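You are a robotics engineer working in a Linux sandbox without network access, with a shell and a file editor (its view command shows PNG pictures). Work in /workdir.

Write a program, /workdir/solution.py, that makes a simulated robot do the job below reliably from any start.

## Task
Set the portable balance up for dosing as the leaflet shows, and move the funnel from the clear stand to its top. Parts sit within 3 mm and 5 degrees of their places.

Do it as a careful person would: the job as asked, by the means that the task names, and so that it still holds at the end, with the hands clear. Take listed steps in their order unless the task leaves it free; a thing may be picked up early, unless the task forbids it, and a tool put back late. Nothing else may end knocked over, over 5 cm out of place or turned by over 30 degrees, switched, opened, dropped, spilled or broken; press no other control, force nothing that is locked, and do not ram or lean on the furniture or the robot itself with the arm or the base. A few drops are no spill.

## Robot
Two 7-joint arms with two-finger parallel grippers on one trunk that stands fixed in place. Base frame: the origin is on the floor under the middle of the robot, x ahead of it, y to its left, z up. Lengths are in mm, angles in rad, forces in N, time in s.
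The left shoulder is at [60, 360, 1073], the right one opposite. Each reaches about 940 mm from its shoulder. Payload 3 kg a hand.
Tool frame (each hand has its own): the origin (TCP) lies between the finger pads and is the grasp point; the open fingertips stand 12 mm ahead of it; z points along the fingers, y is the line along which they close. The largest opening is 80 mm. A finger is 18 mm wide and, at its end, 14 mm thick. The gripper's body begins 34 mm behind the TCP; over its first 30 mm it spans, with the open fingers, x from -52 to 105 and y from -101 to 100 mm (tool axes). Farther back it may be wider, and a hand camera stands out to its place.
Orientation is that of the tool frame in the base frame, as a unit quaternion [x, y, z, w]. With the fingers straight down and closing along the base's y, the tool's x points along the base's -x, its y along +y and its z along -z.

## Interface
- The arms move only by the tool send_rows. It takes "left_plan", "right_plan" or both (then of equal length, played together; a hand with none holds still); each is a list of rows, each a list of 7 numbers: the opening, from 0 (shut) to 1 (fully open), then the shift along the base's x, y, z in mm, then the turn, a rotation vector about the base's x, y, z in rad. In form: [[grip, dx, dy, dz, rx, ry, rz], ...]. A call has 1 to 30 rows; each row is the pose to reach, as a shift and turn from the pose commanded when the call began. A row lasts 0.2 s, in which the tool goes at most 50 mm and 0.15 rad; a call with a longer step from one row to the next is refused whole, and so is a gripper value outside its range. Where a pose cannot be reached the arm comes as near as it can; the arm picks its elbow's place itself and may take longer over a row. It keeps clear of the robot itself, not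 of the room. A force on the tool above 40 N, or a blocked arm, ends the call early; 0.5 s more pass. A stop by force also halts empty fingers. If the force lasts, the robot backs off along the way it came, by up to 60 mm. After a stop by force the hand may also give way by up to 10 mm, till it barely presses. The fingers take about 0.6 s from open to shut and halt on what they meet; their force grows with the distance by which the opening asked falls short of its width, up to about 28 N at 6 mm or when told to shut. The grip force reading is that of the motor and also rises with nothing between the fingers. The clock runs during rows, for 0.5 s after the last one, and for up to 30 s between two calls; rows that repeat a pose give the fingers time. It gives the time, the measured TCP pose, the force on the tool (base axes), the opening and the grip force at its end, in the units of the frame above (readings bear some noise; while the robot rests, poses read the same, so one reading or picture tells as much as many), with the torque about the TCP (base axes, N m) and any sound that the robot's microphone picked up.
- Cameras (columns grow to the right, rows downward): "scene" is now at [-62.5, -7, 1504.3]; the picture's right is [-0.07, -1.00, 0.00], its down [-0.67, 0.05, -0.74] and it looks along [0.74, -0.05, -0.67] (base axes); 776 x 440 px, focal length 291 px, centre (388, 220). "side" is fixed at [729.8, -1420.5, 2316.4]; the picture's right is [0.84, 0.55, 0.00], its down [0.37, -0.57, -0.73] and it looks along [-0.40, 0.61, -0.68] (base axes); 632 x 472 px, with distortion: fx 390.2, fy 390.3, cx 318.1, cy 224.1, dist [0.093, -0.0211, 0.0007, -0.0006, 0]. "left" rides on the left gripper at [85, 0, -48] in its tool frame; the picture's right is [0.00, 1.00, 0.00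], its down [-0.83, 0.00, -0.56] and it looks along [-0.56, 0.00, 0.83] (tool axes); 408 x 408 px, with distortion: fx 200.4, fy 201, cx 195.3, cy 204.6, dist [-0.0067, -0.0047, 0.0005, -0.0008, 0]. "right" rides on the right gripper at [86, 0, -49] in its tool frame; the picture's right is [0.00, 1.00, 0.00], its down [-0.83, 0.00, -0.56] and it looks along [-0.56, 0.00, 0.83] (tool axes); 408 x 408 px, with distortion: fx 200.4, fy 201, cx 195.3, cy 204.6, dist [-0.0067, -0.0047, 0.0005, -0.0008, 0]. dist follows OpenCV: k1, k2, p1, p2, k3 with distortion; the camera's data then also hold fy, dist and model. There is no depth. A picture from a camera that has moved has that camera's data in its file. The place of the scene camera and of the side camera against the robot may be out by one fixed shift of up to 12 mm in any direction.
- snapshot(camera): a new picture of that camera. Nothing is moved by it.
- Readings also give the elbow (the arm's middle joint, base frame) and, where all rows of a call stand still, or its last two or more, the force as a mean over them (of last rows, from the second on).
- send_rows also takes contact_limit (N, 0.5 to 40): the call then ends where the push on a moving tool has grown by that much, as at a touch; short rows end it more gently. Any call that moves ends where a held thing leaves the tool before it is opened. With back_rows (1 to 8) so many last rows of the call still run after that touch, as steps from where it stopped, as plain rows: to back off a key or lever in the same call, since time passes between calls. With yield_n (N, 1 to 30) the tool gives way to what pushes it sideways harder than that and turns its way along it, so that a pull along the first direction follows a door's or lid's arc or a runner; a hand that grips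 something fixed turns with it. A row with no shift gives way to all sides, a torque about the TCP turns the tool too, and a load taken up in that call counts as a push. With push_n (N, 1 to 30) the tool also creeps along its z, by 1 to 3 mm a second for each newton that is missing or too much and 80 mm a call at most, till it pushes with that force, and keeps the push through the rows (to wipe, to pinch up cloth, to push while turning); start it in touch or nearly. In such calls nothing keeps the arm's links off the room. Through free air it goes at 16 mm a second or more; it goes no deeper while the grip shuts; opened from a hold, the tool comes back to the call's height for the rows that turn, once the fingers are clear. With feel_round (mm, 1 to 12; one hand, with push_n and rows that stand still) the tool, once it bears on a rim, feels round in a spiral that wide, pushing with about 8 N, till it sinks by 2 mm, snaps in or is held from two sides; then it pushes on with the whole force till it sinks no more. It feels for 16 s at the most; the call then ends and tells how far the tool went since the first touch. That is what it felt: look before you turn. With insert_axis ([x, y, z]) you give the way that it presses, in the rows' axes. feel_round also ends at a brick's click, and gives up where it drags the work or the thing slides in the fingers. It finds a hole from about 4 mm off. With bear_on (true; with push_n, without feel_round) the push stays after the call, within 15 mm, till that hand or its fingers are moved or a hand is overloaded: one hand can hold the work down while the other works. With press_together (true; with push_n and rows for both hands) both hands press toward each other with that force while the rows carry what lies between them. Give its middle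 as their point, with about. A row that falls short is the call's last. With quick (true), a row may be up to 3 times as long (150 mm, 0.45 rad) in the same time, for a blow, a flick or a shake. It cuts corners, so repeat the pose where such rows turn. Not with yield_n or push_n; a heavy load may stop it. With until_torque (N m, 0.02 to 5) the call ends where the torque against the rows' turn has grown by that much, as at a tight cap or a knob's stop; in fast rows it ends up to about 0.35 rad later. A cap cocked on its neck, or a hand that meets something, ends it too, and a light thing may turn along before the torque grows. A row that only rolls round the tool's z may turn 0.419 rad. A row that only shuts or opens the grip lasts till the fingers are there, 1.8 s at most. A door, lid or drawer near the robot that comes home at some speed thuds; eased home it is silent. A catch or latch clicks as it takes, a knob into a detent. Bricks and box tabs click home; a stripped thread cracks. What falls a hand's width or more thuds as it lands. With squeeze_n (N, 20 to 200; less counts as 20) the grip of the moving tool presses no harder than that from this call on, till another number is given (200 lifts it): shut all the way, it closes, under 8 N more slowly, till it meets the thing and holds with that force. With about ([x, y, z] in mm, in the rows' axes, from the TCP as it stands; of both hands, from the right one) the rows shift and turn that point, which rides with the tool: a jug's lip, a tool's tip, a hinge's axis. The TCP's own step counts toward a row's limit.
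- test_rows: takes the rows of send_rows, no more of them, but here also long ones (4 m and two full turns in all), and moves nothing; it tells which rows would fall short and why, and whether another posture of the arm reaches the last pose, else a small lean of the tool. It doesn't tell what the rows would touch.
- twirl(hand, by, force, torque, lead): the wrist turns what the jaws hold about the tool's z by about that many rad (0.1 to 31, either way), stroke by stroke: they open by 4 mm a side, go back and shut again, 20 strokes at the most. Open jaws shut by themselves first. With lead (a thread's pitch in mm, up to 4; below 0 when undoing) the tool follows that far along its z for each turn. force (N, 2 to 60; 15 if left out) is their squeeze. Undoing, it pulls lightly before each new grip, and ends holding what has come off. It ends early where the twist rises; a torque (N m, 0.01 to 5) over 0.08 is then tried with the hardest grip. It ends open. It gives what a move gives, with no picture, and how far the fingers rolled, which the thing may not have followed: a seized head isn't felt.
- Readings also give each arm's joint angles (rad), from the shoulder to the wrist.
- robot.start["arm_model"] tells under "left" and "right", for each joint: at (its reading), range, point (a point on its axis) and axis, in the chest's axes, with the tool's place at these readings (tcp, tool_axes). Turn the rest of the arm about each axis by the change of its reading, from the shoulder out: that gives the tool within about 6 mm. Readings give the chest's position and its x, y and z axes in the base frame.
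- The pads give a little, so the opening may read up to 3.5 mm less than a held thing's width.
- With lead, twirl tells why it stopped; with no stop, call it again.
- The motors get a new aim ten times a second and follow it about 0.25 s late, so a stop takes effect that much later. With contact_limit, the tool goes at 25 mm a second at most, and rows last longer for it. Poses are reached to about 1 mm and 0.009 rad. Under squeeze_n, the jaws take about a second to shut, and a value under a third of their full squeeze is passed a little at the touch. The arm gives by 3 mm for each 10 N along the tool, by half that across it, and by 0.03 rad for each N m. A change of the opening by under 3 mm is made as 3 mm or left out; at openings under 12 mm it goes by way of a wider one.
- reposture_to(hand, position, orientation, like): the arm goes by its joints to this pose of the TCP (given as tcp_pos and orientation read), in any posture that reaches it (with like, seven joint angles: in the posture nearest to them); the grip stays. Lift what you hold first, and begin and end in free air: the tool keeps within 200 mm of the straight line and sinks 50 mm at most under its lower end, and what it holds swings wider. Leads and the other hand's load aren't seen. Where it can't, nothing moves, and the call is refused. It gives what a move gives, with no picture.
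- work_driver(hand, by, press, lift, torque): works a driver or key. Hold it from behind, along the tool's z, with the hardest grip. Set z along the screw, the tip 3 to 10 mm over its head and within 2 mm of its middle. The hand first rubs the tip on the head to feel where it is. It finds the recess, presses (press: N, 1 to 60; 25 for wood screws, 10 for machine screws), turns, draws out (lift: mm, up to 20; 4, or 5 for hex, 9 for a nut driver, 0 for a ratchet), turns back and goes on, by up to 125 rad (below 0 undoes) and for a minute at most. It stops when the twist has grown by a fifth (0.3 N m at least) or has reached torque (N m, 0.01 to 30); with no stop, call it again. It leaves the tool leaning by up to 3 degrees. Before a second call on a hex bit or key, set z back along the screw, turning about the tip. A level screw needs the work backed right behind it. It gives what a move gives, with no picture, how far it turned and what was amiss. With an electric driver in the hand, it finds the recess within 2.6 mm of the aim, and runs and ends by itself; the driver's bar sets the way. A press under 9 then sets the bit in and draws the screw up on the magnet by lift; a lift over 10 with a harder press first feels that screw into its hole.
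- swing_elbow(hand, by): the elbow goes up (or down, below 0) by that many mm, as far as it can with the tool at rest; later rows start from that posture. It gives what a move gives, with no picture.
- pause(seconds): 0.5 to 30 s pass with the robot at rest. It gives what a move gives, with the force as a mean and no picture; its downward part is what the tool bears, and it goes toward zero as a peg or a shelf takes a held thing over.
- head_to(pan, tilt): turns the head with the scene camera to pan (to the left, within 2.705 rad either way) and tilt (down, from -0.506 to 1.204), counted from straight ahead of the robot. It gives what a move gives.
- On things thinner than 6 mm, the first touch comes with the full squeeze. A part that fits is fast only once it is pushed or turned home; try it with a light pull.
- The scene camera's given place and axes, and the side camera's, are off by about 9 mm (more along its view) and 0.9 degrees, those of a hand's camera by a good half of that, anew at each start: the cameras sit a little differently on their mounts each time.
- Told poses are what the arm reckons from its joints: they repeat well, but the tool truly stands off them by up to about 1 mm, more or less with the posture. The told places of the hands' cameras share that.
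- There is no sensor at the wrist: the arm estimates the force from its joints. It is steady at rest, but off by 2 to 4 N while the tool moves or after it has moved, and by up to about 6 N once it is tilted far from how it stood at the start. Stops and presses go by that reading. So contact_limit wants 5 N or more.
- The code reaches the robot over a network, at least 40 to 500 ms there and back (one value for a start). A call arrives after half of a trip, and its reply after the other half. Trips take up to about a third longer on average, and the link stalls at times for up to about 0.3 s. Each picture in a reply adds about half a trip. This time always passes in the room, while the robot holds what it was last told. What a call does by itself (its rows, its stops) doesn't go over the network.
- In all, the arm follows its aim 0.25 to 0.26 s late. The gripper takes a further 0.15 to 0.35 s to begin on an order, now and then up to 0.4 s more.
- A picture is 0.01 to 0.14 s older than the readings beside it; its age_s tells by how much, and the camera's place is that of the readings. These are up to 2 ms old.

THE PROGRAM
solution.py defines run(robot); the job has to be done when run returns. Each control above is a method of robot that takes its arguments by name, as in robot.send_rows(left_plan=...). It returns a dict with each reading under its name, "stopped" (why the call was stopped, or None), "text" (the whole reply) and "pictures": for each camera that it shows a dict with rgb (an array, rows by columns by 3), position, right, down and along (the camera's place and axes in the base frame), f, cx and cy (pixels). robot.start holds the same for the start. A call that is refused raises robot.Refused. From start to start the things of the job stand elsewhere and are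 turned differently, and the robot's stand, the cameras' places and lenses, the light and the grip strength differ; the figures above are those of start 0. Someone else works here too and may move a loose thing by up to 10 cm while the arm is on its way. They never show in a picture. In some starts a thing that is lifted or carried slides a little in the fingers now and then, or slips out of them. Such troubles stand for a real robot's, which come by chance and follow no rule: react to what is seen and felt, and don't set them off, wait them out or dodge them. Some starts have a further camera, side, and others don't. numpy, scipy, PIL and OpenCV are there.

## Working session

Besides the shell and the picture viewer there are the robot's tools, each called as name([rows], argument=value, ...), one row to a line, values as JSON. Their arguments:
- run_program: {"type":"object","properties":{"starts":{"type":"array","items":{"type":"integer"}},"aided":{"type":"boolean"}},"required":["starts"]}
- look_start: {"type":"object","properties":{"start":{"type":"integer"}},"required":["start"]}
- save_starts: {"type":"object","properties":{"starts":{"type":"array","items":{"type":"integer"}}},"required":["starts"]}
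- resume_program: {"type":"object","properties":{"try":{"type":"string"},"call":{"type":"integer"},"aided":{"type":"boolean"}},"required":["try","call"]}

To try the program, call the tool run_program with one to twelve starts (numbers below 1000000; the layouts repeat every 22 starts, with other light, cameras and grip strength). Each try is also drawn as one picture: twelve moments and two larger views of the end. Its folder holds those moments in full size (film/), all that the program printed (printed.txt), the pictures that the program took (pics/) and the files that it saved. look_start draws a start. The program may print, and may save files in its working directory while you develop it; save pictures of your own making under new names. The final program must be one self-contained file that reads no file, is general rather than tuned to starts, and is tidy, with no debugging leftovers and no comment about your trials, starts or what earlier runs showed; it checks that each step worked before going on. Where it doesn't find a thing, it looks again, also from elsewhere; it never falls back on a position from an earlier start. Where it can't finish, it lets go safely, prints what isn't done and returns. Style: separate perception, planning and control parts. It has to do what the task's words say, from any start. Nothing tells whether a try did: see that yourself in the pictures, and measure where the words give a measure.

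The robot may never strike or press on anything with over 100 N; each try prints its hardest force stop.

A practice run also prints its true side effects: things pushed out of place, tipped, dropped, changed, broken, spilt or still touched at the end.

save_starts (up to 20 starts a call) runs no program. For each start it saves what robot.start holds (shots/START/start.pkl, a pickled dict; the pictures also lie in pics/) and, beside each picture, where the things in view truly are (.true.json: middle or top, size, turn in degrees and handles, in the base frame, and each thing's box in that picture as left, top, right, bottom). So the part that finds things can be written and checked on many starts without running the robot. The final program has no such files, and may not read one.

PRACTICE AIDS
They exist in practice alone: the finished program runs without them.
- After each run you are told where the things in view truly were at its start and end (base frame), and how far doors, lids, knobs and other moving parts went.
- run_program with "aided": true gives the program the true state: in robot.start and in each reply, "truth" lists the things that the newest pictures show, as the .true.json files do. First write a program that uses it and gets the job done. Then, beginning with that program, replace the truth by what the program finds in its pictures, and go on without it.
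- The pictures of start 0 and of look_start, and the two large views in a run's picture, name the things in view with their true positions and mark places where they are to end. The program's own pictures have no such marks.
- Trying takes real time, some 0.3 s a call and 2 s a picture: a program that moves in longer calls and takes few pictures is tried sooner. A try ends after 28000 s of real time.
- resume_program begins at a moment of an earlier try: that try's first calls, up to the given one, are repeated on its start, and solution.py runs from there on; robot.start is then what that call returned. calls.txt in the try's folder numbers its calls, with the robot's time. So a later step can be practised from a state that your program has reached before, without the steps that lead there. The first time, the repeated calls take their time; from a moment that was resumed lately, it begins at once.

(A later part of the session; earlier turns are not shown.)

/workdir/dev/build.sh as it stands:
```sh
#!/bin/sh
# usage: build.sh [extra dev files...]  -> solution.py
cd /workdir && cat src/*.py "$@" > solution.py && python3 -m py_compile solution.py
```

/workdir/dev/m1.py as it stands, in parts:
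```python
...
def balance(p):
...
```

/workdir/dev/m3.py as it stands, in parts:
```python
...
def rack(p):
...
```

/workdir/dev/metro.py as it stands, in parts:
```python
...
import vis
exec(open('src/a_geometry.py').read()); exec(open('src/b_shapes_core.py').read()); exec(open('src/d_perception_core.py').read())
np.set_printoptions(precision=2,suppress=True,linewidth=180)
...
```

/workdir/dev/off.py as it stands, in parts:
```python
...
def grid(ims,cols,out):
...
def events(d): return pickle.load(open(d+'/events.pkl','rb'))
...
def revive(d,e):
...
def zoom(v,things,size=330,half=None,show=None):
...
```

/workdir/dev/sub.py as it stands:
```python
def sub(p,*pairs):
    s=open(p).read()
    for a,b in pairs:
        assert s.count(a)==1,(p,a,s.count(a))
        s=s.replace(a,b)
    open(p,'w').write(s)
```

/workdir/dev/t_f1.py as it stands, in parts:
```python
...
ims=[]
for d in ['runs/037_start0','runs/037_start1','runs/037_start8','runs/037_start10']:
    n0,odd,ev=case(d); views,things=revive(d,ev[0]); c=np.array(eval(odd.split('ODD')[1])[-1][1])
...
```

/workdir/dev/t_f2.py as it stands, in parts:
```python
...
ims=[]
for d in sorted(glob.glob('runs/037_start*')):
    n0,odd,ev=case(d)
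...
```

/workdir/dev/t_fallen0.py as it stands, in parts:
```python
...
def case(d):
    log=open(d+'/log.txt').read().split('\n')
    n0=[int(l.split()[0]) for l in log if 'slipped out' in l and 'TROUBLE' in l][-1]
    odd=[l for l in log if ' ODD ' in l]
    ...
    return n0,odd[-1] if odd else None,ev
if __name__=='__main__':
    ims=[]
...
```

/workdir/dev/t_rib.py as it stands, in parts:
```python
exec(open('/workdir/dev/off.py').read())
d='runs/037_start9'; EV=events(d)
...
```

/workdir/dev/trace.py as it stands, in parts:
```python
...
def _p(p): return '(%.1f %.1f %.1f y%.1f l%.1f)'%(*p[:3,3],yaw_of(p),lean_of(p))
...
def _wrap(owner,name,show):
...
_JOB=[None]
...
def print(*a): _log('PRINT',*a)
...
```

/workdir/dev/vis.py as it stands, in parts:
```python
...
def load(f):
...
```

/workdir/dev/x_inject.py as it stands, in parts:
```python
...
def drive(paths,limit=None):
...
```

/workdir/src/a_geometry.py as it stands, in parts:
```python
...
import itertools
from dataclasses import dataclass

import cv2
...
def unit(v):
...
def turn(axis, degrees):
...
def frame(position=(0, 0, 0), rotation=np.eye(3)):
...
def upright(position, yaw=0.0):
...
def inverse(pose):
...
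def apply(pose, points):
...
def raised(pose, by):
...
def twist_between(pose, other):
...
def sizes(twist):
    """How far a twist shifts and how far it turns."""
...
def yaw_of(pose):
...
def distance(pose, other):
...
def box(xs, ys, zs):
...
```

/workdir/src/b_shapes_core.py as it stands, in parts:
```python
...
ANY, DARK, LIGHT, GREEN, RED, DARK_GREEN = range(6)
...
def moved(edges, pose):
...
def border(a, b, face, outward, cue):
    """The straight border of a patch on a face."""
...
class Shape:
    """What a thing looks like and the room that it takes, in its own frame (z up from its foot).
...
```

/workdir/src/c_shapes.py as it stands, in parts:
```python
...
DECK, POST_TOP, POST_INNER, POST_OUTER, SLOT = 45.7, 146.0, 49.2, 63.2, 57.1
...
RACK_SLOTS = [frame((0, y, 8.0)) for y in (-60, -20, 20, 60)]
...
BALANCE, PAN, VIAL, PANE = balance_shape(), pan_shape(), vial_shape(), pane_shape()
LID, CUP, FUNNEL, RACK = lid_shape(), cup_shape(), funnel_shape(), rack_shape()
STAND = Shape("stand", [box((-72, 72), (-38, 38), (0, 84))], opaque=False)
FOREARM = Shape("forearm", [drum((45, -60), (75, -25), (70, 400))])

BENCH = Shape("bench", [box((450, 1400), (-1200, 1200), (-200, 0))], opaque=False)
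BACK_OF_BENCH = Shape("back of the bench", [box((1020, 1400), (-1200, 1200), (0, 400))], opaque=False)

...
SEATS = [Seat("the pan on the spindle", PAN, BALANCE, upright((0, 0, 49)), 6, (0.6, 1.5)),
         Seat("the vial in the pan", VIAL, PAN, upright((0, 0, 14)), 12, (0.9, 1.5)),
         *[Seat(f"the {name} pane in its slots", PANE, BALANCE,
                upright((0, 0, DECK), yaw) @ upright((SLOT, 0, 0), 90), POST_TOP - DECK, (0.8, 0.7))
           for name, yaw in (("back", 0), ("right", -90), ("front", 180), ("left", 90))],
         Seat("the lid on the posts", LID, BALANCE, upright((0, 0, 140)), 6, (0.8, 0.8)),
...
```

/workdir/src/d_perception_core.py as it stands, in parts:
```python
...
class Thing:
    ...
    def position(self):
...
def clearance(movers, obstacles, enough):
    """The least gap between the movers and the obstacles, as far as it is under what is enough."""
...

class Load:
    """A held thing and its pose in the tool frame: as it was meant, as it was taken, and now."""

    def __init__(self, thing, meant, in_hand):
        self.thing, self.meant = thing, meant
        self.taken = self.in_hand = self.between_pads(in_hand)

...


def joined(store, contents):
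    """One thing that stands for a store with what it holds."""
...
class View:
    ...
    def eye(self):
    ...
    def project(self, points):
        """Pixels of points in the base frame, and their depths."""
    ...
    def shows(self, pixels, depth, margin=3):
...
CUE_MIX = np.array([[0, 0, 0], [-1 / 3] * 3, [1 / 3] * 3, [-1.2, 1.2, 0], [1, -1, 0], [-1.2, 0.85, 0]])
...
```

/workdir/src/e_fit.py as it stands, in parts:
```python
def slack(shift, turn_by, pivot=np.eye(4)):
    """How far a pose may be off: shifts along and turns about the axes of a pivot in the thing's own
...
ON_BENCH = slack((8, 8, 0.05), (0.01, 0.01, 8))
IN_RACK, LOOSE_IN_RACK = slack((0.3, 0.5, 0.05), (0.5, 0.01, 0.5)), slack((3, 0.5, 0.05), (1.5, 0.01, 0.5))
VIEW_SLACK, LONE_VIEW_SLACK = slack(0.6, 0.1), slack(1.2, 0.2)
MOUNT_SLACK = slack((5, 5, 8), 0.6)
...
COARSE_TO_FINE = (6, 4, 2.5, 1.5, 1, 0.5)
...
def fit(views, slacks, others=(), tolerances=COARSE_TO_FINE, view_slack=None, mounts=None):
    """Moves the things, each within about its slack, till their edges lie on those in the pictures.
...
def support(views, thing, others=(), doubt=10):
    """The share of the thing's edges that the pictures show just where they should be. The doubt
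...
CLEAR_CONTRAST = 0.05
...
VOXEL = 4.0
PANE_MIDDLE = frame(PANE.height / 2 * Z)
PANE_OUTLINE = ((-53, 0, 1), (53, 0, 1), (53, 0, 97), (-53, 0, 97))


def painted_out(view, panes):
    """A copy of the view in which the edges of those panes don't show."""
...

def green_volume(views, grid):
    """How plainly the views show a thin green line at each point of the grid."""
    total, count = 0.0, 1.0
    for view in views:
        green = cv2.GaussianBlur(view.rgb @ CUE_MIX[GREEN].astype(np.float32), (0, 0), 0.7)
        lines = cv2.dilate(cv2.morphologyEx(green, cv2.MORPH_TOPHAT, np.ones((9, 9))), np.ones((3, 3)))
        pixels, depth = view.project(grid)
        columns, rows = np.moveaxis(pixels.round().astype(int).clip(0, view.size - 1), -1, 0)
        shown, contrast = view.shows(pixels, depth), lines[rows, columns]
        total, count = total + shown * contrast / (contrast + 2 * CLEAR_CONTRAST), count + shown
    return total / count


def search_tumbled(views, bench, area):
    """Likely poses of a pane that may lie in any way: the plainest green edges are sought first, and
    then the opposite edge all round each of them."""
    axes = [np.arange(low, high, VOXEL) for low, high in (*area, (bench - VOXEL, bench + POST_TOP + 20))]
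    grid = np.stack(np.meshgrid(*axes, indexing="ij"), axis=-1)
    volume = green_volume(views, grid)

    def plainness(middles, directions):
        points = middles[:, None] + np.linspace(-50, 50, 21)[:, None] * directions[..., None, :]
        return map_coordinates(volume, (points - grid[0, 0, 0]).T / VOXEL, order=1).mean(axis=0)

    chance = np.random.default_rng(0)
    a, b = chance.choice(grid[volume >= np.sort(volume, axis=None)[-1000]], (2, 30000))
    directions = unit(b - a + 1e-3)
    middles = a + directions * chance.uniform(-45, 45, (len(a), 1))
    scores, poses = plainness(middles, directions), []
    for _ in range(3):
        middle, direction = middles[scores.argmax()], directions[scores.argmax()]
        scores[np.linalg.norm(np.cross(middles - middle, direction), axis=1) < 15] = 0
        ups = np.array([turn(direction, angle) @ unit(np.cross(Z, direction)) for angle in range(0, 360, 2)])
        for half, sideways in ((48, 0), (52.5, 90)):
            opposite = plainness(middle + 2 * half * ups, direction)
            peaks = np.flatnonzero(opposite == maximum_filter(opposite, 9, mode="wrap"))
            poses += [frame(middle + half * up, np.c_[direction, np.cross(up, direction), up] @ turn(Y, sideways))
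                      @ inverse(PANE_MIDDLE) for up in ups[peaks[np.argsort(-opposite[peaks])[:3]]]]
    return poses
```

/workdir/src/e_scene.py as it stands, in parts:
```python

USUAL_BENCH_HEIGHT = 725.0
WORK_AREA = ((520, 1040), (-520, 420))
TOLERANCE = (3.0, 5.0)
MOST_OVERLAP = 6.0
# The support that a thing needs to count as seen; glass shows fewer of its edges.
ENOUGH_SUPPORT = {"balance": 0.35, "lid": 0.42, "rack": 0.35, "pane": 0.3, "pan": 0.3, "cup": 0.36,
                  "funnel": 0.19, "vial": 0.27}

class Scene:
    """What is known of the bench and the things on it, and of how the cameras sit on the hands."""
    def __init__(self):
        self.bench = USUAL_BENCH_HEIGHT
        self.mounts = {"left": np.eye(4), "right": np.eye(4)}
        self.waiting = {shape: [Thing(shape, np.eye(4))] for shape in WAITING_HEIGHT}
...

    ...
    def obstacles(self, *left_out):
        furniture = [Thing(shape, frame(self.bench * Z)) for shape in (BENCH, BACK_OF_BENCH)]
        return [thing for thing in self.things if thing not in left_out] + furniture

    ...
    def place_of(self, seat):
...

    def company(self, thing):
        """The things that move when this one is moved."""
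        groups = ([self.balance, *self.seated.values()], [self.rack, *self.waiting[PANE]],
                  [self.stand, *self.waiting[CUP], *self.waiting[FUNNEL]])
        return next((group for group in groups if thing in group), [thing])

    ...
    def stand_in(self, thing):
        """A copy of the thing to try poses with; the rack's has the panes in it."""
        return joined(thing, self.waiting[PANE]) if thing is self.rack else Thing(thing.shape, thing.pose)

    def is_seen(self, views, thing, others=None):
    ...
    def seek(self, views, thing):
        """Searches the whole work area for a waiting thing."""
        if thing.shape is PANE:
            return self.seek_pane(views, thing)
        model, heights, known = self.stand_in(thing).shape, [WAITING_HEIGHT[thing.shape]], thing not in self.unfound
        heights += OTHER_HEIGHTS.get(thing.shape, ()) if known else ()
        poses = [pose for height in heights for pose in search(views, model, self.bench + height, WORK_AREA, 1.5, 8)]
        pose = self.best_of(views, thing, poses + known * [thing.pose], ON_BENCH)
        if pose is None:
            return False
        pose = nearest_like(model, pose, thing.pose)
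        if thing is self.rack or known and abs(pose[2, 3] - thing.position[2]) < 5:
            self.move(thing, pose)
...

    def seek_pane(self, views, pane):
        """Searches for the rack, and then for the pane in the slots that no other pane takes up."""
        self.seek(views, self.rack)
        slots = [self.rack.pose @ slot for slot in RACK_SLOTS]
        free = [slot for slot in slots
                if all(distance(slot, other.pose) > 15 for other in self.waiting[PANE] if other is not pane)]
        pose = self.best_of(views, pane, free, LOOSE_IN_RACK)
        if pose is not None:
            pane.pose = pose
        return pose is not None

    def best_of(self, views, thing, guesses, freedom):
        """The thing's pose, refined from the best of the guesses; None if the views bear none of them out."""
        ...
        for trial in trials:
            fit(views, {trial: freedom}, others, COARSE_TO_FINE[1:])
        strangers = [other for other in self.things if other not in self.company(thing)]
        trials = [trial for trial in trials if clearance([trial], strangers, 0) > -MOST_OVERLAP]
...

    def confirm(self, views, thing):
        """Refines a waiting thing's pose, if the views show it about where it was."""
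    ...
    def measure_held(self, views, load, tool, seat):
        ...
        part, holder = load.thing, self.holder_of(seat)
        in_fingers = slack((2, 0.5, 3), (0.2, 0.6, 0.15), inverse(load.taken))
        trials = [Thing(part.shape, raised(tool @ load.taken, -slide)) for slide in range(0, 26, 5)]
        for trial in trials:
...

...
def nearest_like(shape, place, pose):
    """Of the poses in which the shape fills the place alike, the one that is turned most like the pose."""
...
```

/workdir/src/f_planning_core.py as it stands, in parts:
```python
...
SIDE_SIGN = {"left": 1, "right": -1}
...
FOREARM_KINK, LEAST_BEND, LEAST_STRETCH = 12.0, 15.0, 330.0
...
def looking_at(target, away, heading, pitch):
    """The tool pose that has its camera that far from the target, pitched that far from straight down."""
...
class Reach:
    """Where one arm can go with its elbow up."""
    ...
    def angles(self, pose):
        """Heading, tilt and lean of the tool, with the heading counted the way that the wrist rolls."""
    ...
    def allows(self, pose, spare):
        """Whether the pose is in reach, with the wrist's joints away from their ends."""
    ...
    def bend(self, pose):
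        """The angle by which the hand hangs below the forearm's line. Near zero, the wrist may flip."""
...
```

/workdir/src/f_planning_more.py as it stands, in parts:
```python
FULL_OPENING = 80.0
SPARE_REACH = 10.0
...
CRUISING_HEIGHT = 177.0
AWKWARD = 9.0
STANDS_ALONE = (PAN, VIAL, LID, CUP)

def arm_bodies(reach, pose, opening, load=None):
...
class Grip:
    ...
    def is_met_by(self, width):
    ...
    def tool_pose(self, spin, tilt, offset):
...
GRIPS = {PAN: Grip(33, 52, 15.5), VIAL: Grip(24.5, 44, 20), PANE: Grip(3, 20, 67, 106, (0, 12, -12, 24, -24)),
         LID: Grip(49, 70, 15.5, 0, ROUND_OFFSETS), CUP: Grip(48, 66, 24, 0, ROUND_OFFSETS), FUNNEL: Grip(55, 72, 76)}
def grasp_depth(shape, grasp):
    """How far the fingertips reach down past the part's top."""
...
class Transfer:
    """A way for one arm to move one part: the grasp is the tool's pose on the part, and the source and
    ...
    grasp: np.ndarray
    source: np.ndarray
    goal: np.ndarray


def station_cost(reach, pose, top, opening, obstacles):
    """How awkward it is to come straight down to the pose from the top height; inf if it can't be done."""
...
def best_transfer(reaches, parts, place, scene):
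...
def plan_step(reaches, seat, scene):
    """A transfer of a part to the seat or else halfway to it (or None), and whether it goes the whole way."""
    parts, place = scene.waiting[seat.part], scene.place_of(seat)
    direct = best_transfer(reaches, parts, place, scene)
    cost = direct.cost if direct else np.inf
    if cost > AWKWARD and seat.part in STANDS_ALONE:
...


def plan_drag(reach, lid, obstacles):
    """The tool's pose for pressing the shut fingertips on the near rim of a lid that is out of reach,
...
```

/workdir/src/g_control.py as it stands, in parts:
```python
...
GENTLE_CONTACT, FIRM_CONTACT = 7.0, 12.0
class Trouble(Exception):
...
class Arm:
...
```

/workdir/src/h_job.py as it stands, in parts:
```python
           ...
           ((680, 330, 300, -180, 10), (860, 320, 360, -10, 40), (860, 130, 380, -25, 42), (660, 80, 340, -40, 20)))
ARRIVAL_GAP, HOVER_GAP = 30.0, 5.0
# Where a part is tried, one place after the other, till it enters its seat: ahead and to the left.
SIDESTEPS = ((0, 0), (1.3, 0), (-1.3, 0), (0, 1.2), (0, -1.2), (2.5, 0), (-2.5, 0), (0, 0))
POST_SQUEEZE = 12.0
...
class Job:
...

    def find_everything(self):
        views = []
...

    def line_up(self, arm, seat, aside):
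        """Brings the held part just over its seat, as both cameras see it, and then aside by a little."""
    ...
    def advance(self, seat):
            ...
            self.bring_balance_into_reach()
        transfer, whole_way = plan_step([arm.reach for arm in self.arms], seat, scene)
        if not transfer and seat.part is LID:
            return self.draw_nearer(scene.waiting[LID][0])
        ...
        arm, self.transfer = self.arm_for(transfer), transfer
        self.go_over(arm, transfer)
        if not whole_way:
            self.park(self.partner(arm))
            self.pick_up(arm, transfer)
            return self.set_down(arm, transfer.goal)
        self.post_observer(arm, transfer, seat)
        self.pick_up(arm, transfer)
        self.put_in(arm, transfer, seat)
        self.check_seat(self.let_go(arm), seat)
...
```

```bash
cd /workdir; python3 - <<'E'
exec(open('dev/sub.py').read())
sub('src/c_shapes.py',('''BENCH = Shape("bench", [box((450, 1400), (-1200, 1200), (-200, 0))], opaque=False)
''','''BENCH = Shape("bench", [box((0, 950), (-1200, 1200), (-200, 0))],
              [border((0, -400, 0), (0, 450, 0), Z, -X, ANY)], opaque=False)
'''))
sub('src/e_scene.py',
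('''USUAL_BENCH_HEIGHT = 725.0
''','''USUAL_BENCH_HEIGHT = 725.0
NEAREST_BENCH_EDGE = 450
'''),
('''MOST_OVERLAP = 6.0
''','''MOST_OVERLAP = 6.0
MOST_MOVED = 130.0
'''),
('''        self.bench = USUAL_BENCH_HEIGHT
''','''        self.bench, self.bench_edge = USUAL_BENCH_HEIGHT, frame(NEAREST_BENCH_EDGE * X)
'''),
('''        furniture = [Thing(shape, frame(self.bench * Z)) for shape in (BENCH, BACK_OF_BENCH)]
''','''        furniture = [Thing(BENCH, raised(self.bench_edge, self.bench)), Thing(BACK_OF_BENCH, frame(self.bench * Z))]
'''),
('''    def company(self, thing):
        """The things that move when this one is moved."""
        groups = ([self.balance, *self.seated.values()], [self.rack, *self.waiting[PANE]],
''','''    def is_tumbled(self, thing):
        """Whether it is a pane that doesn't stand in one of the rack's slots."""
        slips = (twist_between(nearest_like(PANE, self.rack.pose @ slot, thing.pose), thing.pose) for slot in RACK_SLOTS)
        return thing.shape is PANE and not any(np.less(sizes(slip * (0.1, 1, 1, 1, 1, 1)), 4).all() for slip in slips)

    def ready(self, shape):
        """The waiting things of that shape which stand as they should."""
        return [thing for thing in self.waiting[shape] if not self.is_tumbled(thing)]

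    def free_slots(self):
        slots = [self.rack.pose @ slot for slot in RACK_SLOTS]
        return [slot for slot in slots if all(abs(apply(inverse(slot), pane.position)[1]) > 15
                                              for pane in self.waiting[PANE])]

    def company(self, thing):
        """The things that move when this one is moved."""
        groups = ([self.balance, *self.seated.values()], [self.rack, *self.ready(PANE)],
'''),
("return joined(thing, self.waiting[PANE]) if","return joined(thing, self.ready(PANE)) if"),
('''        pose = self.best_of(views, thing, poses + known * [thing.pose], ON_BENCH)
        if pose is None:
            return False
        pose = nearest_like(model, pose, thing.pose)
''','''        if known and thing in (self.balance, self.rack):
            poses = [pose for pose in poses if distance(pose, thing.pose) < MOST_MOVED]
        pose = self.best_of(views, thing, poses + known * [thing.pose], ON_BENCH)
        if pose is None:
            return False
        pose = nearest_like(thing.shape, pose, thing.pose)
'''),
('''        """Searches for the rack, and then for the pane in the slots that no other pane takes up."""
        self.seek(views, self.rack)
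        slots = [self.rack.pose @ slot for slot in RACK_SLOTS]
        free = [slot for slot in slots
                if all(distance(slot, other.pose) > 15 for other in self.waiting[PANE] if other is not pane)]
        pose = self.best_of(views, pane, free, LOOSE_IN_RACK)
        if pose is not None:
            pane.pose = pose
        return pose is not None
''','''        """Searches for the rack, and then for a pane that may lie in any way, which takes several views."""
        if len(views) < 3:
            return False
        self.waiting[PANE].remove(pane)
        self.seek(views, self.rack)
        self.seek_bench_edge(views)
        others = self.obstacles()
        panes, y = [other for other in others if other.shape is PANE], pane.position[1]
        views = [painted_out(view, panes) for view in views]
        guesses = search_tumbled(views, self.bench, ((NEAREST_BENCH_EDGE, WORK_AREA[0][1]), (y - 300, y + 300)))
        guesses += [slot @ frame(k * X) for slot in self.free_slots() for k in (-14, 0, 14)]
        trials = [Thing(PANE, guess) for guess in guesses]
        trials = [trial for trial in trials if clearance([trial], others, 0) > -2.5 * MOST_OVERLAP]
        for trial in trials:
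            fit(views, {trial: slack(4, 3, PANE_MIDDLE)}, others)
        trials = [trial for trial in trials if clearance([trial], others, 0) > -MOST_OVERLAP]
        best = max(trials, key=lambda trial: support(views, trial, others, 1000), default=None)
        found = best is not None and self.is_seen(views, best, others)
        if found:
            pane.pose = best.pose if best.pose[2, 2] > 0 else best.pose @ PANE_UPSIDE_DOWN
        self.waiting[PANE].append(pane)
        return found

    def seek_bench_edge(self, views):
        trials = [Thing(BENCH, frame((x, 0, self.bench))) for x in range(NEAREST_BENCH_EDGE, 650, 20)]
        for trial in trials:
            fit(views, {trial: slack((10, 0.01, 0.01), (0.01, 0.01, 2))}, self.things, (12, 8, 4, 2))
        best = max(trials, key=lambda trial: support(views, trial, self.things))
        if self.is_seen(views, best):
            self.bench_edge = raised(best.pose, -self.bench)
'''),
('''                  "funnel": 0.19, "vial": 0.27}''','''                  "funnel": 0.19, "vial": 0.27, "bench": 0.4}'''),
('''    def best_of(self, views, thing, guesses, freedom):''','''    def best_of(self, views, thing, guesses):'''),
("fit(views, {trial: freedom}, others, COARSE_TO_FINE[1:])\n        strangers","fit(views, {trial: ON_BENCH}, others, COARSE_TO_FINE[1:])\n        strangers"),
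("poses + known * [thing.pose], ON_BENCH)","poses + known * [thing.pose])"),
('''        if thing.shape is PANE:
            self.confirm(views, self.rack)
        trial, others = self.stand_in(thing), self.obstacles(thing)
        if thing.shape is PANE:
            fit(views, {trial: IN_RACK}, others, COARSE_TO_FINE[2:])
''','''        if thing in self.ready(PANE):
            self.confirm(views, self.rack)
        trial, others = self.stand_in(thing), self.obstacles(thing)
        if thing.shape is PANE:
            fit(views, {trial: TUMBLED if self.is_tumbled(thing) else IN_RACK}, others, COARSE_TO_FINE[2:])
'''),
('''        in_fingers = slack((2, 0.5, 3), (0.2, 0.6, 0.15), inverse(load.taken))
''','''        in_fingers = slack(*load.looseness, inverse(load.taken))
'''))
sub('src/e_fit.py',('''IN_RACK, LOOSE_IN_RACK = slack((0.3, 0.5, 0.05), (0.5, 0.01, 0.5)), slack((3, 0.5, 0.05), (1.5, 0.01, 0.5))
''','''IN_RACK, TUMBLED = slack((0.3, 0.5, 0.05), (0.5, 0.01, 0.5)), slack(0.5, 0.5, PANE_MIDDLE)
'''),('''PANE_MIDDLE = frame(PANE.height / 2 * Z)
PANE_OUTLINE = ((-53, 0, 1), (53, 0, 1), (53, 0, 97), (-53, 0, 97))
''',''))
sub('src/c_shapes.py',('''STAND = Shape''','''PANE_MIDDLE, PANE_UPSIDE_DOWN = frame(PANE.height / 2 * Z), frame(PANE.height * Z, turn(X, 180))
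PANE_OUTLINE = ((-53, 0, 1), (53, 0, 1), (53, 0, 97), (-53, 0, 97))
STAND = Shape'''))
sub('src/d_perception_core.py',('''class Load:
    """A held thing and its pose in the tool frame: as it was meant, as it was taken, and now."""

    def __init__(self, thing, meant, in_hand):
        self.thing, self.meant = thing, meant
''','''WELL_SEEN, ROUGHLY_KNOWN = ((2, 0.5, 3), (0.2, 0.6, 0.15)), ((6, 0.5, 6), (0.3, 5, 0.3))


class Load:
    """A held thing and its pose in the tool frame: as it was meant, as it was taken, and now. The
    looseness tells by what shifts and turns it may be off."""

    def __init__(self, thing, meant, in_hand, looseness=WELL_SEEN):
        self.thing, self.meant, self.looseness = thing, meant, looseness
'''))
sub('src/f_planning_more.py',
('''    source: np.ndarray
    goal: np.ndarray
''','''    source: np.ndarray
    goal: np.ndarray
    skew: float = 0.0
'''),
("parts, place = scene.waiting[seat.part], scene.place_of(seat)\n    direct = best_transfer(reaches, parts, place, scene)\n",
 "parts, place = scene.ready(seat.part), scene.place_of(seat)\n    direct = best_transfer(reaches, parts, place, scene) if parts else None\n"),
('''def plan_drag(reach''','''PINCH_PLAY = 12.0


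def pinch_poses(pose, grasp, skew):
    """How a tumbled pane in that pose is taken by its top edge, with the pads at a skew to it.

    Gives the opening at which both fingers just touch it, and the tool's poses as the lower pad
    swings that edge up about the other one, till the pane lies along the pads."""
    opening = (grasp_depth(PANE, grasp) * abs(np.sin(np.radians(skew))) + 3) / np.cos(np.radians(skew))
    top, hinged = frame(PANE.height * Z), [frame(rotation=turn(X, angle)) for angle in np.linspace(0, skew, 13)]
    centred = frame((0, -np.sign(skew) * (opening - 3) / 2, -PANE.height))
    return opening, [pose @ swung @ top @ rest @ centred @ grasp for swung, rest in zip(hinged, hinged[::-1])]


def plan_pinch(reaches, pane, place, scene):
    """The least awkward transfer of a tumbled pane to the place, or None."""
    obstacles, half_turn = scene.obstacles(pane), upright((0, 0, 0), 180)
    poses = [pane.pose @ flip @ spin for flip in (np.eye(4), PANE_UPSIDE_DOWN) for spin in (np.eye(4), half_turn)]
    ways = []
    for pose, depth, skew, tilt, offset in itertools.product(poses, (26, 19, 13), range(0, 66, 5), range(-40, 41, 10),
                                                             GRIPS[PANE].offsets):
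        slant = np.degrees(np.arctan2(abs(pose[2, 1]), pose[2, 2]))
        if -5 < slant - skew < 50:
            cost = (skew / 30) ** 2 + ((slant - skew) / 30) ** 2 + (tilt / 25) ** 2 + (offset / 24) ** 2 + 60 / depth
            ways.append((cost, pose, -np.sign(pose[2, 1]) * skew, (depth, tilt, offset)))

    @functools.cache
    def grasp_for(depth, tilt, offset):
        return replace(GRIPS[PANE], tips=PANE.height - depth).tool_pose(0, tilt, offset)

    @functools.cache
    def at_place(reach, way):
        top = place[2, 3] + POST_TOP + grasp_for(*way)[2, 3] - DECK + ARRIVAL_GAP
        return min(((station_cost(reach, goal @ grasp_for(*way), top, GRIPS[PANE].opening, obstacles), goal)
                    for goal in (place, place @ half_turn)), key=lambda option: option[0])

    best = None
    for (cost, pose, skew, way), reach in itertools.product(sorted(ways, key=lambda way: way[0]), reaches):
        if best and cost >= best.cost:
            break
        opening, tools = pinch_poses(pose, grasp_for(*way), skew)
        tools = [tools[0], tools[0] @ frame(-20 * Z), tools[0] @ frame(-40 * Z), *tools[3::3], raised(tools[-1], 60)]
        gap = 6.0
        for tool in tools:
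            within_reach = reach.allows(tool, SPARE_REACH) and reach.bend(tool) > LEAST_BEND / 2
            gap = clearance(arm_bodies(reach, tool, opening + PINCH_PLAY), obstacles, gap) if within_reach else 0
            if gap < 1:
                break
        else:
            cost += ((6 - gap) / 2.5) ** 2 + at_place(reach, way)[0]
            if cost < (best.cost if best else np.inf):
                best = Transfer(cost, reach, pane, grasp_for(*way), pose, at_place(reach, way)[1], skew)
    return best


def plan_drag(reach'''),
("AWKWARD = 9.0\n","ARRIVAL_GAP, HOVER_GAP = 30.0, 5.0\nAWKWARD = 9.0\n"))
sub('src/a_geometry.py',("import dataclass\n","import dataclass, replace\n"))
sub('src/h_job.py',("ARRIVAL_GAP, HOVER_GAP = 30.0, 5.0\n",""),
('''    def line_up(self''','''    def pinch(self, arm, transfer, seat):
        """Takes a tumbled pane by one of its long edges."""
        scene, pane, grasp = self.scene, transfer.part, transfer.grasp
        opening, tools = pinch_poses(transfer.source, grasp, transfer.skew)
        pane.pose, arm.opening = transfer.source, opening + PINCH_PLAY
        self.park(self.partner(arm))
        self.travel(arm, tools[0] @ frame(-45 * Z))
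        self.sight(arm, pane)
        _, tools = pinch_poses(pane.pose, grasp, transfer.skew)
        arm.settle(tools[0] @ frame(-32 * Z))
        arm.move_to(arm.aim @ frame(32 * Z), 3, GENTLE_CONTACT)
        if transfer.skew:
            arm.set_opening(max(opening + 2, 13))
            drive({arm: [arm.aim @ inverse(tools[0]) @ tool for tool in tools + tools[-1:]]}, FIRM_CONTACT)
        arm.set_opening(0)
        if not GRIPS[PANE].is_met_by(arm.width):
            raise Trouble("the pane was not between the fingers")
        scene.waiting[PANE].remove(pane)
        arm.load = Load(pane, inverse(grasp), inverse(grasp), ROUGHLY_KNOWN)
        transfer.source = nearest_like(PANE, scene.free_slots()[0], arm.pose @ inverse(grasp))
        arm.move_to(raised(arm.aim, 30), 5)
        self.rise(arm)
        self.post_observer(arm, transfer, seat)

    def line_up(self'''),
('''        transfer, whole_way = plan_step([arm.reach for arm in self.arms], seat, scene)
''','''        reaches, tumbled = [arm.reach for arm in self.arms], list(filter(scene.is_tumbled, scene.waiting[seat.part]))
        transfer, whole_way = plan_step(reaches, seat, scene)
        if not transfer and tumbled:
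            transfer = plan_pinch(reaches, tumbled[0], scene.place_of(seat), scene)
'''),
('''        self.go_over(arm, transfer)
        if not whole_way:
            self.park(self.partner(arm))
            self.pick_up(arm, transfer)
            return self.set_down(arm, transfer.goal)
        self.post_observer(arm, transfer, seat)
        self.pick_up(arm, transfer)
''','''        if transfer.part in tumbled:
            self.pinch(arm, transfer, seat)
        elif whole_way:
            self.go_over(arm, transfer)
            self.post_observer(arm, transfer, seat)
            self.pick_up(arm, transfer)
        else:
            self.go_over(arm, transfer)
            self.park(self.partner(arm))
            self.pick_up(arm, transfer)
            return self.set_down(arm, transfer.goal)
'''))
E
cat > dev/x_resume.py <<'E'


# ---- experiment: goes on from the moment after a pane fell (not part of the final program)
import json as _json
_R=_json.load(open('/workdir/dev/resume.json'))
def _restore(job):
    d='/workdir/runs/'+_R['try']; sc=job.scene
    ev=[e for e in _pickle.load(open(d+'/events.pkl','rb')) if e['n']<_R['fell'] and e['things'][0][0]=='pane'][-1]
    sc.mounts,sc.bench,sc.unfound=ev['mounts'],ev['bench'],[]
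    by={s.name:s for s in (BALANCE,PAN,VIAL,PANE,LID,CUP,FUNNEL,RACK,STAND)}; sc.waiting[PANE]=[]
    things=[Thing(by[n],p) for n,p in ev['things']]; lost=things[0]
    for t in things:
        if t.shape is STAND: sc.stand.pose=t.pose
        elif t.shape is PANE: sc.waiting[PANE].append(t)
        else: sc.waiting[t.shape][0].pose=t.pose
    for seat in SEATS:
        try: place=sc.place_of(seat)
        except StopIteration: continue
        for t in list(sc.waiting[seat.part]):
            if distance(t.pose,place)<6: sc.waiting[seat.part].remove(t); sc.seated[seat]=t
    job.balance_home=sc.balance.pose
    return lost
def _run(robot):
    robot.start=dict(robot.start,arm_model=_pickle.load(open('/workdir/shots/0/start.pkl','rb'))['arm_model'])
    job=Job(robot); lost=_restore(job)
    try:
        job.free_hands(); job.find_again(job.arms[0],lost,[])
        if _R.get('hook'): return globals()[_R['hook']](job,lost)
        for seat in SEATS:
            if seat.part is PANE and seat not in job.scene.seated: job.fill(seat)
    except (Stuck,Trouble) as r: print('Stopped',r)
    job.withdraw()
E
cat >> dev/trace.py <<'E'
_wrap(globals(),'plan_pinch',lambda r,reaches,pane,place,scene:'%s cost %.1f skew %.0f depth %.0f grasp %s tool %s'%(_JOB[0].arm_for(r).side,r.cost,r.skew,grasp_depth(PANE,r.grasp),r.grasp[:3,3],r.reach.angles(pinch_poses(r.source,r.grasp,r.skew)[1][0])) if r else 'NONE')
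_wrap(Scene,'seek_bench_edge',lambda r,s,v:_p(s.bench_edge))
E
cat > dev/t_pinch.py <<'E'
exec(open('/workdir/dev/off.py').read()); import pickle as _pickle,types
src=open('/workdir/dev/x_resume.py').read(); exec(src[src.index('def _restore'):src.index('def _run')])
REACHES=[Reach(s,(60,360*SIDE_SIGN[s],1073)) for s in SIDE_SIGN]
def load_case(name):
    global _R
    d='runs/'+name; log=open(d+'/log.txt').read().split('\n')
    n0=[int(l.split()[0]) for l in log if 'slipped out' in l and 'TROUBLE' in l][-1]; _R={'try':name,'fell':n0}
    job=types.SimpleNamespace(scene=Scene()); lost=_restore(job)
    ev=[e for e in events(d) if e['n']>n0 and len(e['views'])>=6 and e['views'][0][1]=='left'][0]
    return job.scene,lost,revive(d,ev)[0]
if __name__=='__main__':
  out={}
  for s in sys.argv[1:]:
    sc,lost,views=load_case('037_start'+s); t=time.time(); ok=sc.seek(views,lost); t1=time.time()
    r=plan_pinch(REACHES,lost,sc.place_of(SEATS[5]),sc)
    print(s,ok,'tumbled',sc.is_tumbled(lost),(lost.pose@PANE_MIDDLE)[:3,3],'edge',sc.bench_edge[:3,3],'%.1f'%yaw_of(sc.bench_edge),'%.0fs %.0fs'%(t1-t,time.time()-t1), r and '%d cost %.1f skew %.0f depth %.0f grasp %s tool %s'%(r.reach.sign,r.cost,r.skew,grasp_depth(PANE,r.grasp),r.grasp[:3,3],r.reach.angles(pinch_poses(r.source,r.grasp,r.skew)[1][0])))
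E
OMP_NUM_THREADS=1 python3 dev/t_pinch.py 0 1 2 5 8 9 10 13
```

```text
0 True tumbled True [661.48  81.02 726.97] edge [551.69  -0.    -0.  ] 0.1 16s 9s None
1 False tumbled False [694.3  196.93 782.64] edge [550.31   0.    -0.  ] -0.1 18s 0s 1 cost 2.5 skew -0 depth 26 grasp [-0.61  0.   85.38] tool [14.96 10.    0.07]
2 True tumbled True [702.82  55.31 787.24] edge [550.68  -0.    -0.  ] -0.2 15s 6s 1 cost 5.5 skew -20 depth 19 grasp [-13.2    0.    93.35] tool [-22.51  18.27  26.8 ]
5 True tumbled True [652.82 117.43 779.86] edge [552.13  -0.    -0.  ] -0.0 17s 2s None
8 True tumbled True [718.19  98.21 742.28] edge [551.19  -0.    -0.  ] 0.1 21s 14s None
9 True tumbled True [601.51 190.4  781.14] edge [549.35   0.    -0.  ] -0.0 17s 0s 1 cost 2.5 skew 0 depth 26 grasp [-0.61  0.   85.38] tool [-186.78    3.97   -0.46]
10 True tumbled True [564.48 299.37 727.4 ] edge [549.31  -0.    -0.  ] -0.3 15s 0s -1 cost 7.1 skew 50 depth 26 grasp [-0.61  0.   85.38] tool [ 93.97   7.57 -39.9 ]
13 True tumbled True [664.59 205.11 783.74] edge [549.24   0.    -0.  ] -0.0 17s 9s 1 cost 4.6 skew -0 depth 26 grasp [-0.61  0.   85.38] tool [ 1.19 12.93 13.22]
```

```bash
cd /workdir; cat > dev/t_f3.py <<'E'
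__name__='x'; exec(open('/workdir/dev/t_pinch.py').read())
ims=[]
for s in sys.argv[1:]:
    sc,lost,views=load_case('037_start'+s); r0=sc.rack.pose
    def seen(self,views,thing,others=None):
        v=support(views,thing,others or self.things); print(thing.shape.name,'%.2f'%v,thing.position,yaw_of(thing.pose)); return v>=ENOUGH_SUPPORT[thing.shape.name]
    Scene.is_seen=seen
    ok=sc.seek(views,lost); print(r0[:3,3],yaw_of(r0),[apply(inverse(sc.rack.pose),p.position).round() for p in sc.waiting[PANE]])
    ims+=[zoom(v,[lost]+sc.things,260,half=120,show=sc.waiting[PANE]+[sc.rack]) for v in (views[0],views[2],views[3],views[5])]
grid(ims,4,'v/a.png')
E
OMP_NUM_THREADS=1 python3 dev/t_f3.py 1 5 13
```

```text
rack 0.70 [701.12 176.89 725.63] 14.720844793893178
bench 0.88 [550.31   0.   725.65] -0.14619364865705695
pane 0.29 [757.02  32.24 800.08] 6.410801000469902
[699.37 177.83 725.64] 14.86271878120044 [array([  0., -60.,   8.]), array([-0., 60.,  8.]), array([-2., 21.,  8.])]
rack 0.66 [663.47 154.45 723.09] 157.9130967798085
bench 0.92 [552.13  -0.   723.09] -0.03821448088864233
pane 0.52 [653.   116.98 828.86] -8.089854078643098
[663.38 153.11 723.09] 158.6471684755014 [array([ 0., 20.,  8.]), array([ 0., 60.,  8.]), array([-4., 38.,  8.])]
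rack 0.65 [683.22 218.77 725.84] -175.57566849427448
bench 0.92 [549.24   0.   725.84] -0.018158961091650647
pane 0.43 [662.6  194.03 831.43] -176.53237180152806
[682.62 219.37 725.84] -175.64728129056257 [array([ 0., 20.,  8.]), array([ 0., 60.,  8.]), array([17.,  1., 10.])]
```

View /workdir/v/a.png

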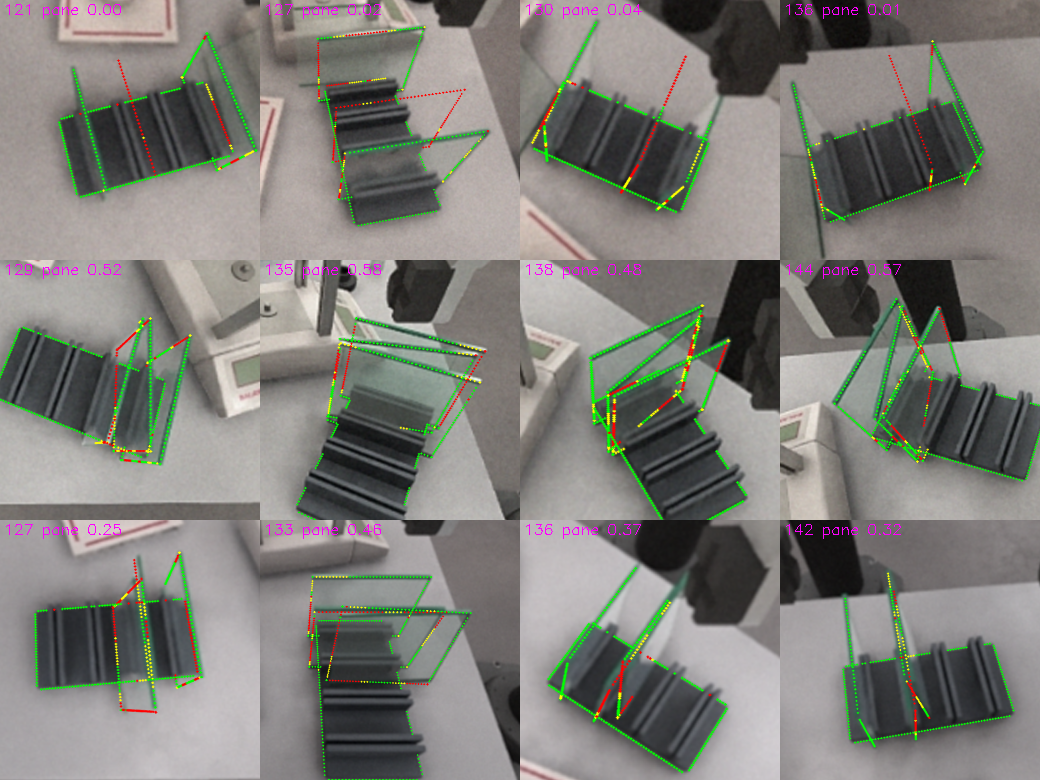

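```bash
cd /workdir; cat > dev/t_f4.py <<'E'
__name__='x'; exec(open('/workdir/dev/t_pinch.py').read())
sc,lost,views=load_case('037_start1'); sc.waiting[PANE].remove(lost); sc.seek(views,sc.rack); others=sc.obstacles()
panes=[o for o in others if o.shape is PANE]; pv=[painted_out(v,panes) for v in views]; y=lost.position[1]
g=search_tumbled(pv,sc.bench,((450,1040),(y-300,y+300)))
for p in g:
    t=Thing(PANE,p); c0=clearance([t],others,0); fit(pv,{t:slack(4,3,PANE_MIDDLE)},others)
    print((p@PANE_MIDDLE)[:3,3].round(),(t.pose@PANE_MIDDLE)[:3,3].round(),'%.0f %.0f %.2f %.2f'%(c0,clearance([t],others,0),support(pv,t,others),support(pv,t,others,1000)))
axes=[np.arange(l,h,4.) for l,h in ((560,900),(-100,260),(sc.bench-4,sc.bench+166))]; G=np.stack(np.meshgrid(*axes,indexing='ij'),-1); V=green_volume(pv,G); print(V.max(),np.sort(V,axis=None)[-1000])
a=np.vstack([V.max(2),V.max(0).T[::-1]]); cv2.imwrite('v/a.png',np.hstack([cv2.resize((a/a.max()*255).astype(np.uint8),(408,408))[...,None].repeat(3,2),(pv[2].rgb*150).clip(0,255).astype(np.uint8)[::-1,::-1,::-1]]))
E
OMP_NUM_THREADS=1 python3 dev/t_f4.py
```

```text
[754.  76. 807.] [753.  79. 813.] -1 -1 0.29 0.11
[761.  54. 835.] [765.  52. 831.] -2 -6 0.16 0.03
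[745. -12. 771.] [751. -10. 771.] -23 -23 0.62 0.14
[755.  79. 811.] [757.  78. 810.] -1 -1 0.23 0.09
[744. -16. 768.] [740. -15. 770.] -23 -23 0.54 0.12
[761.  63. 834.] [765.  65. 838.] 0 -3 0.23 0.05
[761.  44. 817.] [766.  43. 822.] -8 -5 0.17 0.03
[752.  65. 784.] [757.  72. 795.] -8 -1 0.20 0.08
[744. -25. 757.] [744. -15. 769.] -23 -23 0.52 0.12
[754.  67. 793.] [757.  76. 808.] -7 -1 0.21 0.08
[762.  46. 821.] [763.  47. 827.] -6 -5 0.18 0.03
[747.  68. 768.] [749.  66. 764.] -10 -14 0.14 0.04
[738.   7. 773.] [734.   3. 766.] -23 -23 0.51 0.08
[752.  83. 822.] [753.  79. 813.] -0 -1 0.29 0.11
[738.  67. 773.] [739.  64. 767.] -5 -5 0.29 0.11
[754.  86. 828.] [758.  84. 826.] 0 0 0.21 0.08
[737.   5. 770.] [734.  -0. 762.] -23 -23 0.50 0.07
[740.  -4. 778.] [738. -10. 772.] -23 -23 0.51 0.11
0.43528168542044504 0.31763975960867746
```

View /workdir/v/a.png

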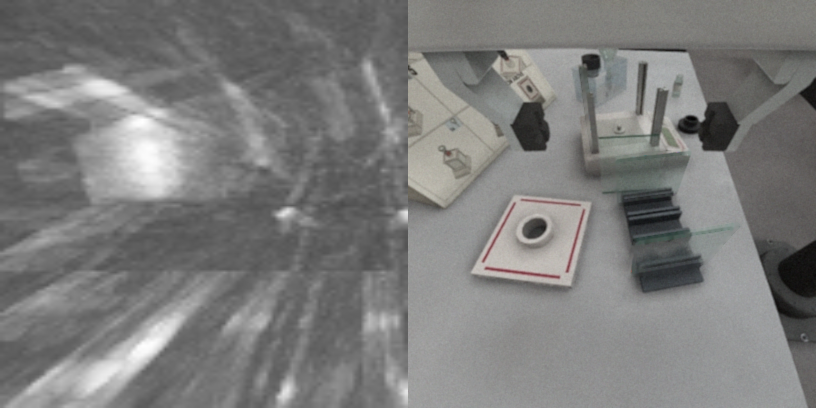

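```bash
cd /workdir; python3 - <<'E'
s=open('src/e_fit.py').read()
s=s[:s.index('def green_volume')]+'''def green_volume(views, grid):
    """How plainly the views show a thin green line at each point of the grid."""
    total, count = 0.0, 1.0
    for view in views:
        green = cv2.GaussianBlur(view.rgb @ CUE_MIX[GREEN].astype(np.float32), (0, 0), 0.8)
        lines = cv2.dilate(cv2.morphologyEx(green, cv2.MORPH_TOPHAT, np.ones((7, 7))), np.ones((3, 3)))
        lines = np.maximum(lines - np.median(lines), 0)
        pixels, depth = view.project(grid)
        columns, rows = np.moveaxis(pixels.round().astype(int).clip(0, view.size - 1), -1, 0)
        shown, contrast = view.shows(pixels, depth), lines[rows, columns]
        total, count = total + shown * contrast / (contrast + CLEAR_CONTRAST), count + shown
    return total / count


def distinct(items, scores, places, apart, most):
    """The items with the best scores whose places are that far apart."""
    scores, picked = np.array(scores), []
    while len(picked) < most and scores.max() > 0:
        picked.append(scores.argmax())
        scores[np.linalg.norm(places - places[picked[-1]], axis=1) < apart] = 0
    return items[picked]


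def search_tumbled(views, bench, area):
    """Likely poses of a pane that may lie in any way: green edges are sought first, and then the
    opposite edge all round each of them."""
    axes = [np.arange(low, high, VOXEL) for low, high in (*area, (bench - VOXEL, bench + POST_TOP + 20))]
    grid = np.stack(np.meshgrid(*axes, indexing="ij"), axis=-1)
    volume = green_volume(views, grid)

    def plainness(middles, directions):
        points = middles[..., None, :] + np.linspace(-50, 50, 21)[:, None] * directions[..., None, :]
        return map_coordinates(volume, np.moveaxis(points - grid[0, 0, 0], -1, 0) / VOXEL, order=1).mean(axis=-1)

    chance = np.random.default_rng(0)
    a, b = chance.choice(grid[volume >= np.sort(volume, axis=None)[-800]], (2, 50000))
    lines = np.stack([a + unit(b - a) * chance.uniform(-45, 45, (len(a), 1)), unit(b - a + 1e-3)], axis=1)
    lines[:, 1] *= np.sign(lines[:, 1, :1])
    lines = distinct(lines, plainness(lines[:, 0], lines[:, 1]), np.c_[lines[:, 0], 50 * lines[:, 1]], 5, 200)
    middles, directions, angles = lines[:, :1], lines[:, 1:], np.radians(np.arange(0, 360, 2))[:, None]
    level = unit(np.cross(Z, directions))
    ups = level * np.cos(angles) + np.cross(directions, level) * np.sin(angles)
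    scores = plainness(middles, directions) * plainness(middles + (PANE.height - 2) * ups, directions)
    planes = np.stack(np.broadcast_arrays(directions, np.cross(ups, directions), ups, middles - ups), axis=-1)
    planes, centres = planes.reshape(-1, 3, 4), (middles + 48 * ups).reshape(-1, 3)
    poses = [frame(plane[:, 3], plane[:, :3]) for plane in distinct(planes, scores.ravel(), centres, 10, 10)]
    return poses + [pose @ PANE_MIDDLE @ frame(rotation=turn(Y, 90)) @ inverse(PANE_MIDDLE) for pose in poses[:3]]
'''
open('src/e_fit.py','w').write(s)
exec(open('dev/sub.py').read())
sub('src/h_job.py',('''        self.rise(arm)
        self.park(self.partner(arm))
        for looks in SURVEYS:
''','''        self.rise(arm)
        self.park(self.partner(arm))
        if self.scene.seek(self.look_round(arm, thing), thing):
            return
        for looks in SURVEYS:
'''),('''    def find_everything(self):''','''    def look_round(self, arm, thing):
        """Views of the place where the thing was, from all sides that the arm can get to."""
        target, arm.opening = np.array([*thing.position[:2], self.scene.bench + 30]), FULL_OPENING
        poses = [looking_at(target, 340, arm.reach.sign * heading, pitch) for heading, pitch in LOOKS_ROUND]
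        views = [self.look(arm) for pose in poses if arm.reach.allows(pose, SPARE_REACH) and self.try_travel(arm, pose)]
        self.park(arm)
        return views

    def find_everything(self):'''),
('''# Where a part is tried''','''LOOKS_ROUND = ((75, 28), (30, 15), (-10, 34), (-55, 40), (-100, 38), (-145, 30), (-190, 25))
# Where a part is tried'''))
E
OMP_NUM_THREADS=1 python3 dev/t_pinch.py 0 1 2 5 8 9 10 13 | cut -c1-150
```

```text
0 True tumbled True [661.54  81.16 727.22] edge [551.69  -0.    -0.  ] 0.1 14s 13s None
1 False tumbled False [694.3  196.93 782.64] edge [550.31   0.    -0.  ] -0.1 15s 1s 1 cost 2.5 skew -0 depth 26 grasp [-0.61  0.   85.38] tool [14.96
2 True tumbled True [702.83  55.28 787.21] edge [550.68  -0.    -0.  ] -0.2 15s 5s 1 cost 5.5 skew -20 depth 19 grasp [-13.2    0.    93.35] tool [-22
5 True tumbled True [647.57 100.93 782.78] edge [552.13  -0.    -0.  ] -0.0 14s 5s None
8 True tumbled True [718.21  98.24 742.34] edge [551.19  -0.    -0.  ] 0.1 13s 10s None
9 True tumbled True [601.56 190.4  781.15] edge [549.35   0.    -0.  ] -0.0 10s 0s 1 cost 2.5 skew 0 depth 26 grasp [-0.61  0.   85.38] tool [-186.76 
10 True tumbled True [564.48 299.38 727.38] edge [549.31  -0.    -0.  ] -0.3 12s 0s -1 cost 7.1 skew 50 depth 26 grasp [-0.61  0.   85.38] tool [ 94.0
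13 True tumbled True [685.13 190.42 782.84] edge [549.24   0.    -0.  ] -0.0 11s 5s 1 cost 8.2 skew 0 depth 19 grasp [-24.61   0.    92.38] tool [ 4.2
```

```bash
cd /workdir; cat > dev/res.sh <<'E'
#!/bin/sh
# usage: res.sh try fellcall [hook] [extra files] -> builds a solution that goes on after a fall
t=$1; n=$2; h=$3; shift; shift; [ $# -gt 0 ] && shift
echo "{\"try\":\"$t\",\"fell\":$n,\"hook\":\"$h\"}" > /workdir/dev/resume.json
/workdir/dev/build.sh dev/trace.py dev/x_resume.py "$@"
E
chmod +x dev/res.sh; dev/res.sh 037_start1 111 && sed -n '110,113p' runs/037_start1/calls.txt
```

```text
110 194.3 s send_rows
111 196.5 s pause
112 198.2 s send_rows
113 199.4 s send_rows
```

resume_program(try="037_start1", call=111, aided=true)

```text
start 1: the program ran to its end; ended at 437 s after 133 calls; force stops 0; side effects: none; picture: runs/038_start1/film.png
truly, at the start (base frame, mm): black vial pan middle [615.0, -124.0, 738.0], turned -93.0 degrees; dosing vial middle [635.0, -288.0, 753.0], turned -89.0 degrees; glass pane middle [684.0, 237.0, 782.0], turned 15.0 degrees; glass pane middle [695.0, 199.0, 782.0], turned 15.0 degrees; glass pane middle [705.0, 160.0, 782.0], turned 15.0 degrees; glass pane middle [716.0, 122.0, 782.0], turned 15.0 degrees; shield lid middle [879.0, 203.0, 740.0], turned -91.0 degrees; black funnel cup middle [870.0, -246.0, 810.0], turned -120.0 degrees; powder funnel middle [835.0, -306.0, 795.0], turned -120.0 degrees; pane rack middle [700.0, 180.0, 739.0], turned -75.0 degrees; clear stand middle [852.0, -277.0, 767.0], turned -120.0 degrees; portable balance middle [780.0, -50.0, 798.0], turned -90.0 degrees
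truly, at the end (base frame, mm): black vial pan middle [615.0, -124.0, 738.0], turned -93.0 degrees; dosing vial middle [635.0, -288.0, 753.0], turned -89.0 degrees; glass pane middle [793.0, -80.0, 820.0], turned 16.0 degrees; glass pane middle [763.0, 30.0, 820.0], turned 16.0 degrees; glass pane middle [833.0, -8.0, 820.0], turned -74.0 degrees; glass pane middle [723.0, -41.0, 820.0], turned 106.0 degrees; shield lid middle [879.0, 203.0, 740.0], turned -91.0 degrees; black funnel cup middle [870.0, -246.0, 810.0], turned -120.0 degrees; powder funnel middle [835.0, -306.0, 795.0], turned -120.0 degrees; pane rack middle [697.0, 202.0, 739.0], turned -79.0 degrees; clear stand middle [852.0, -277.0, 767.0], turned -120.0 degrees
```

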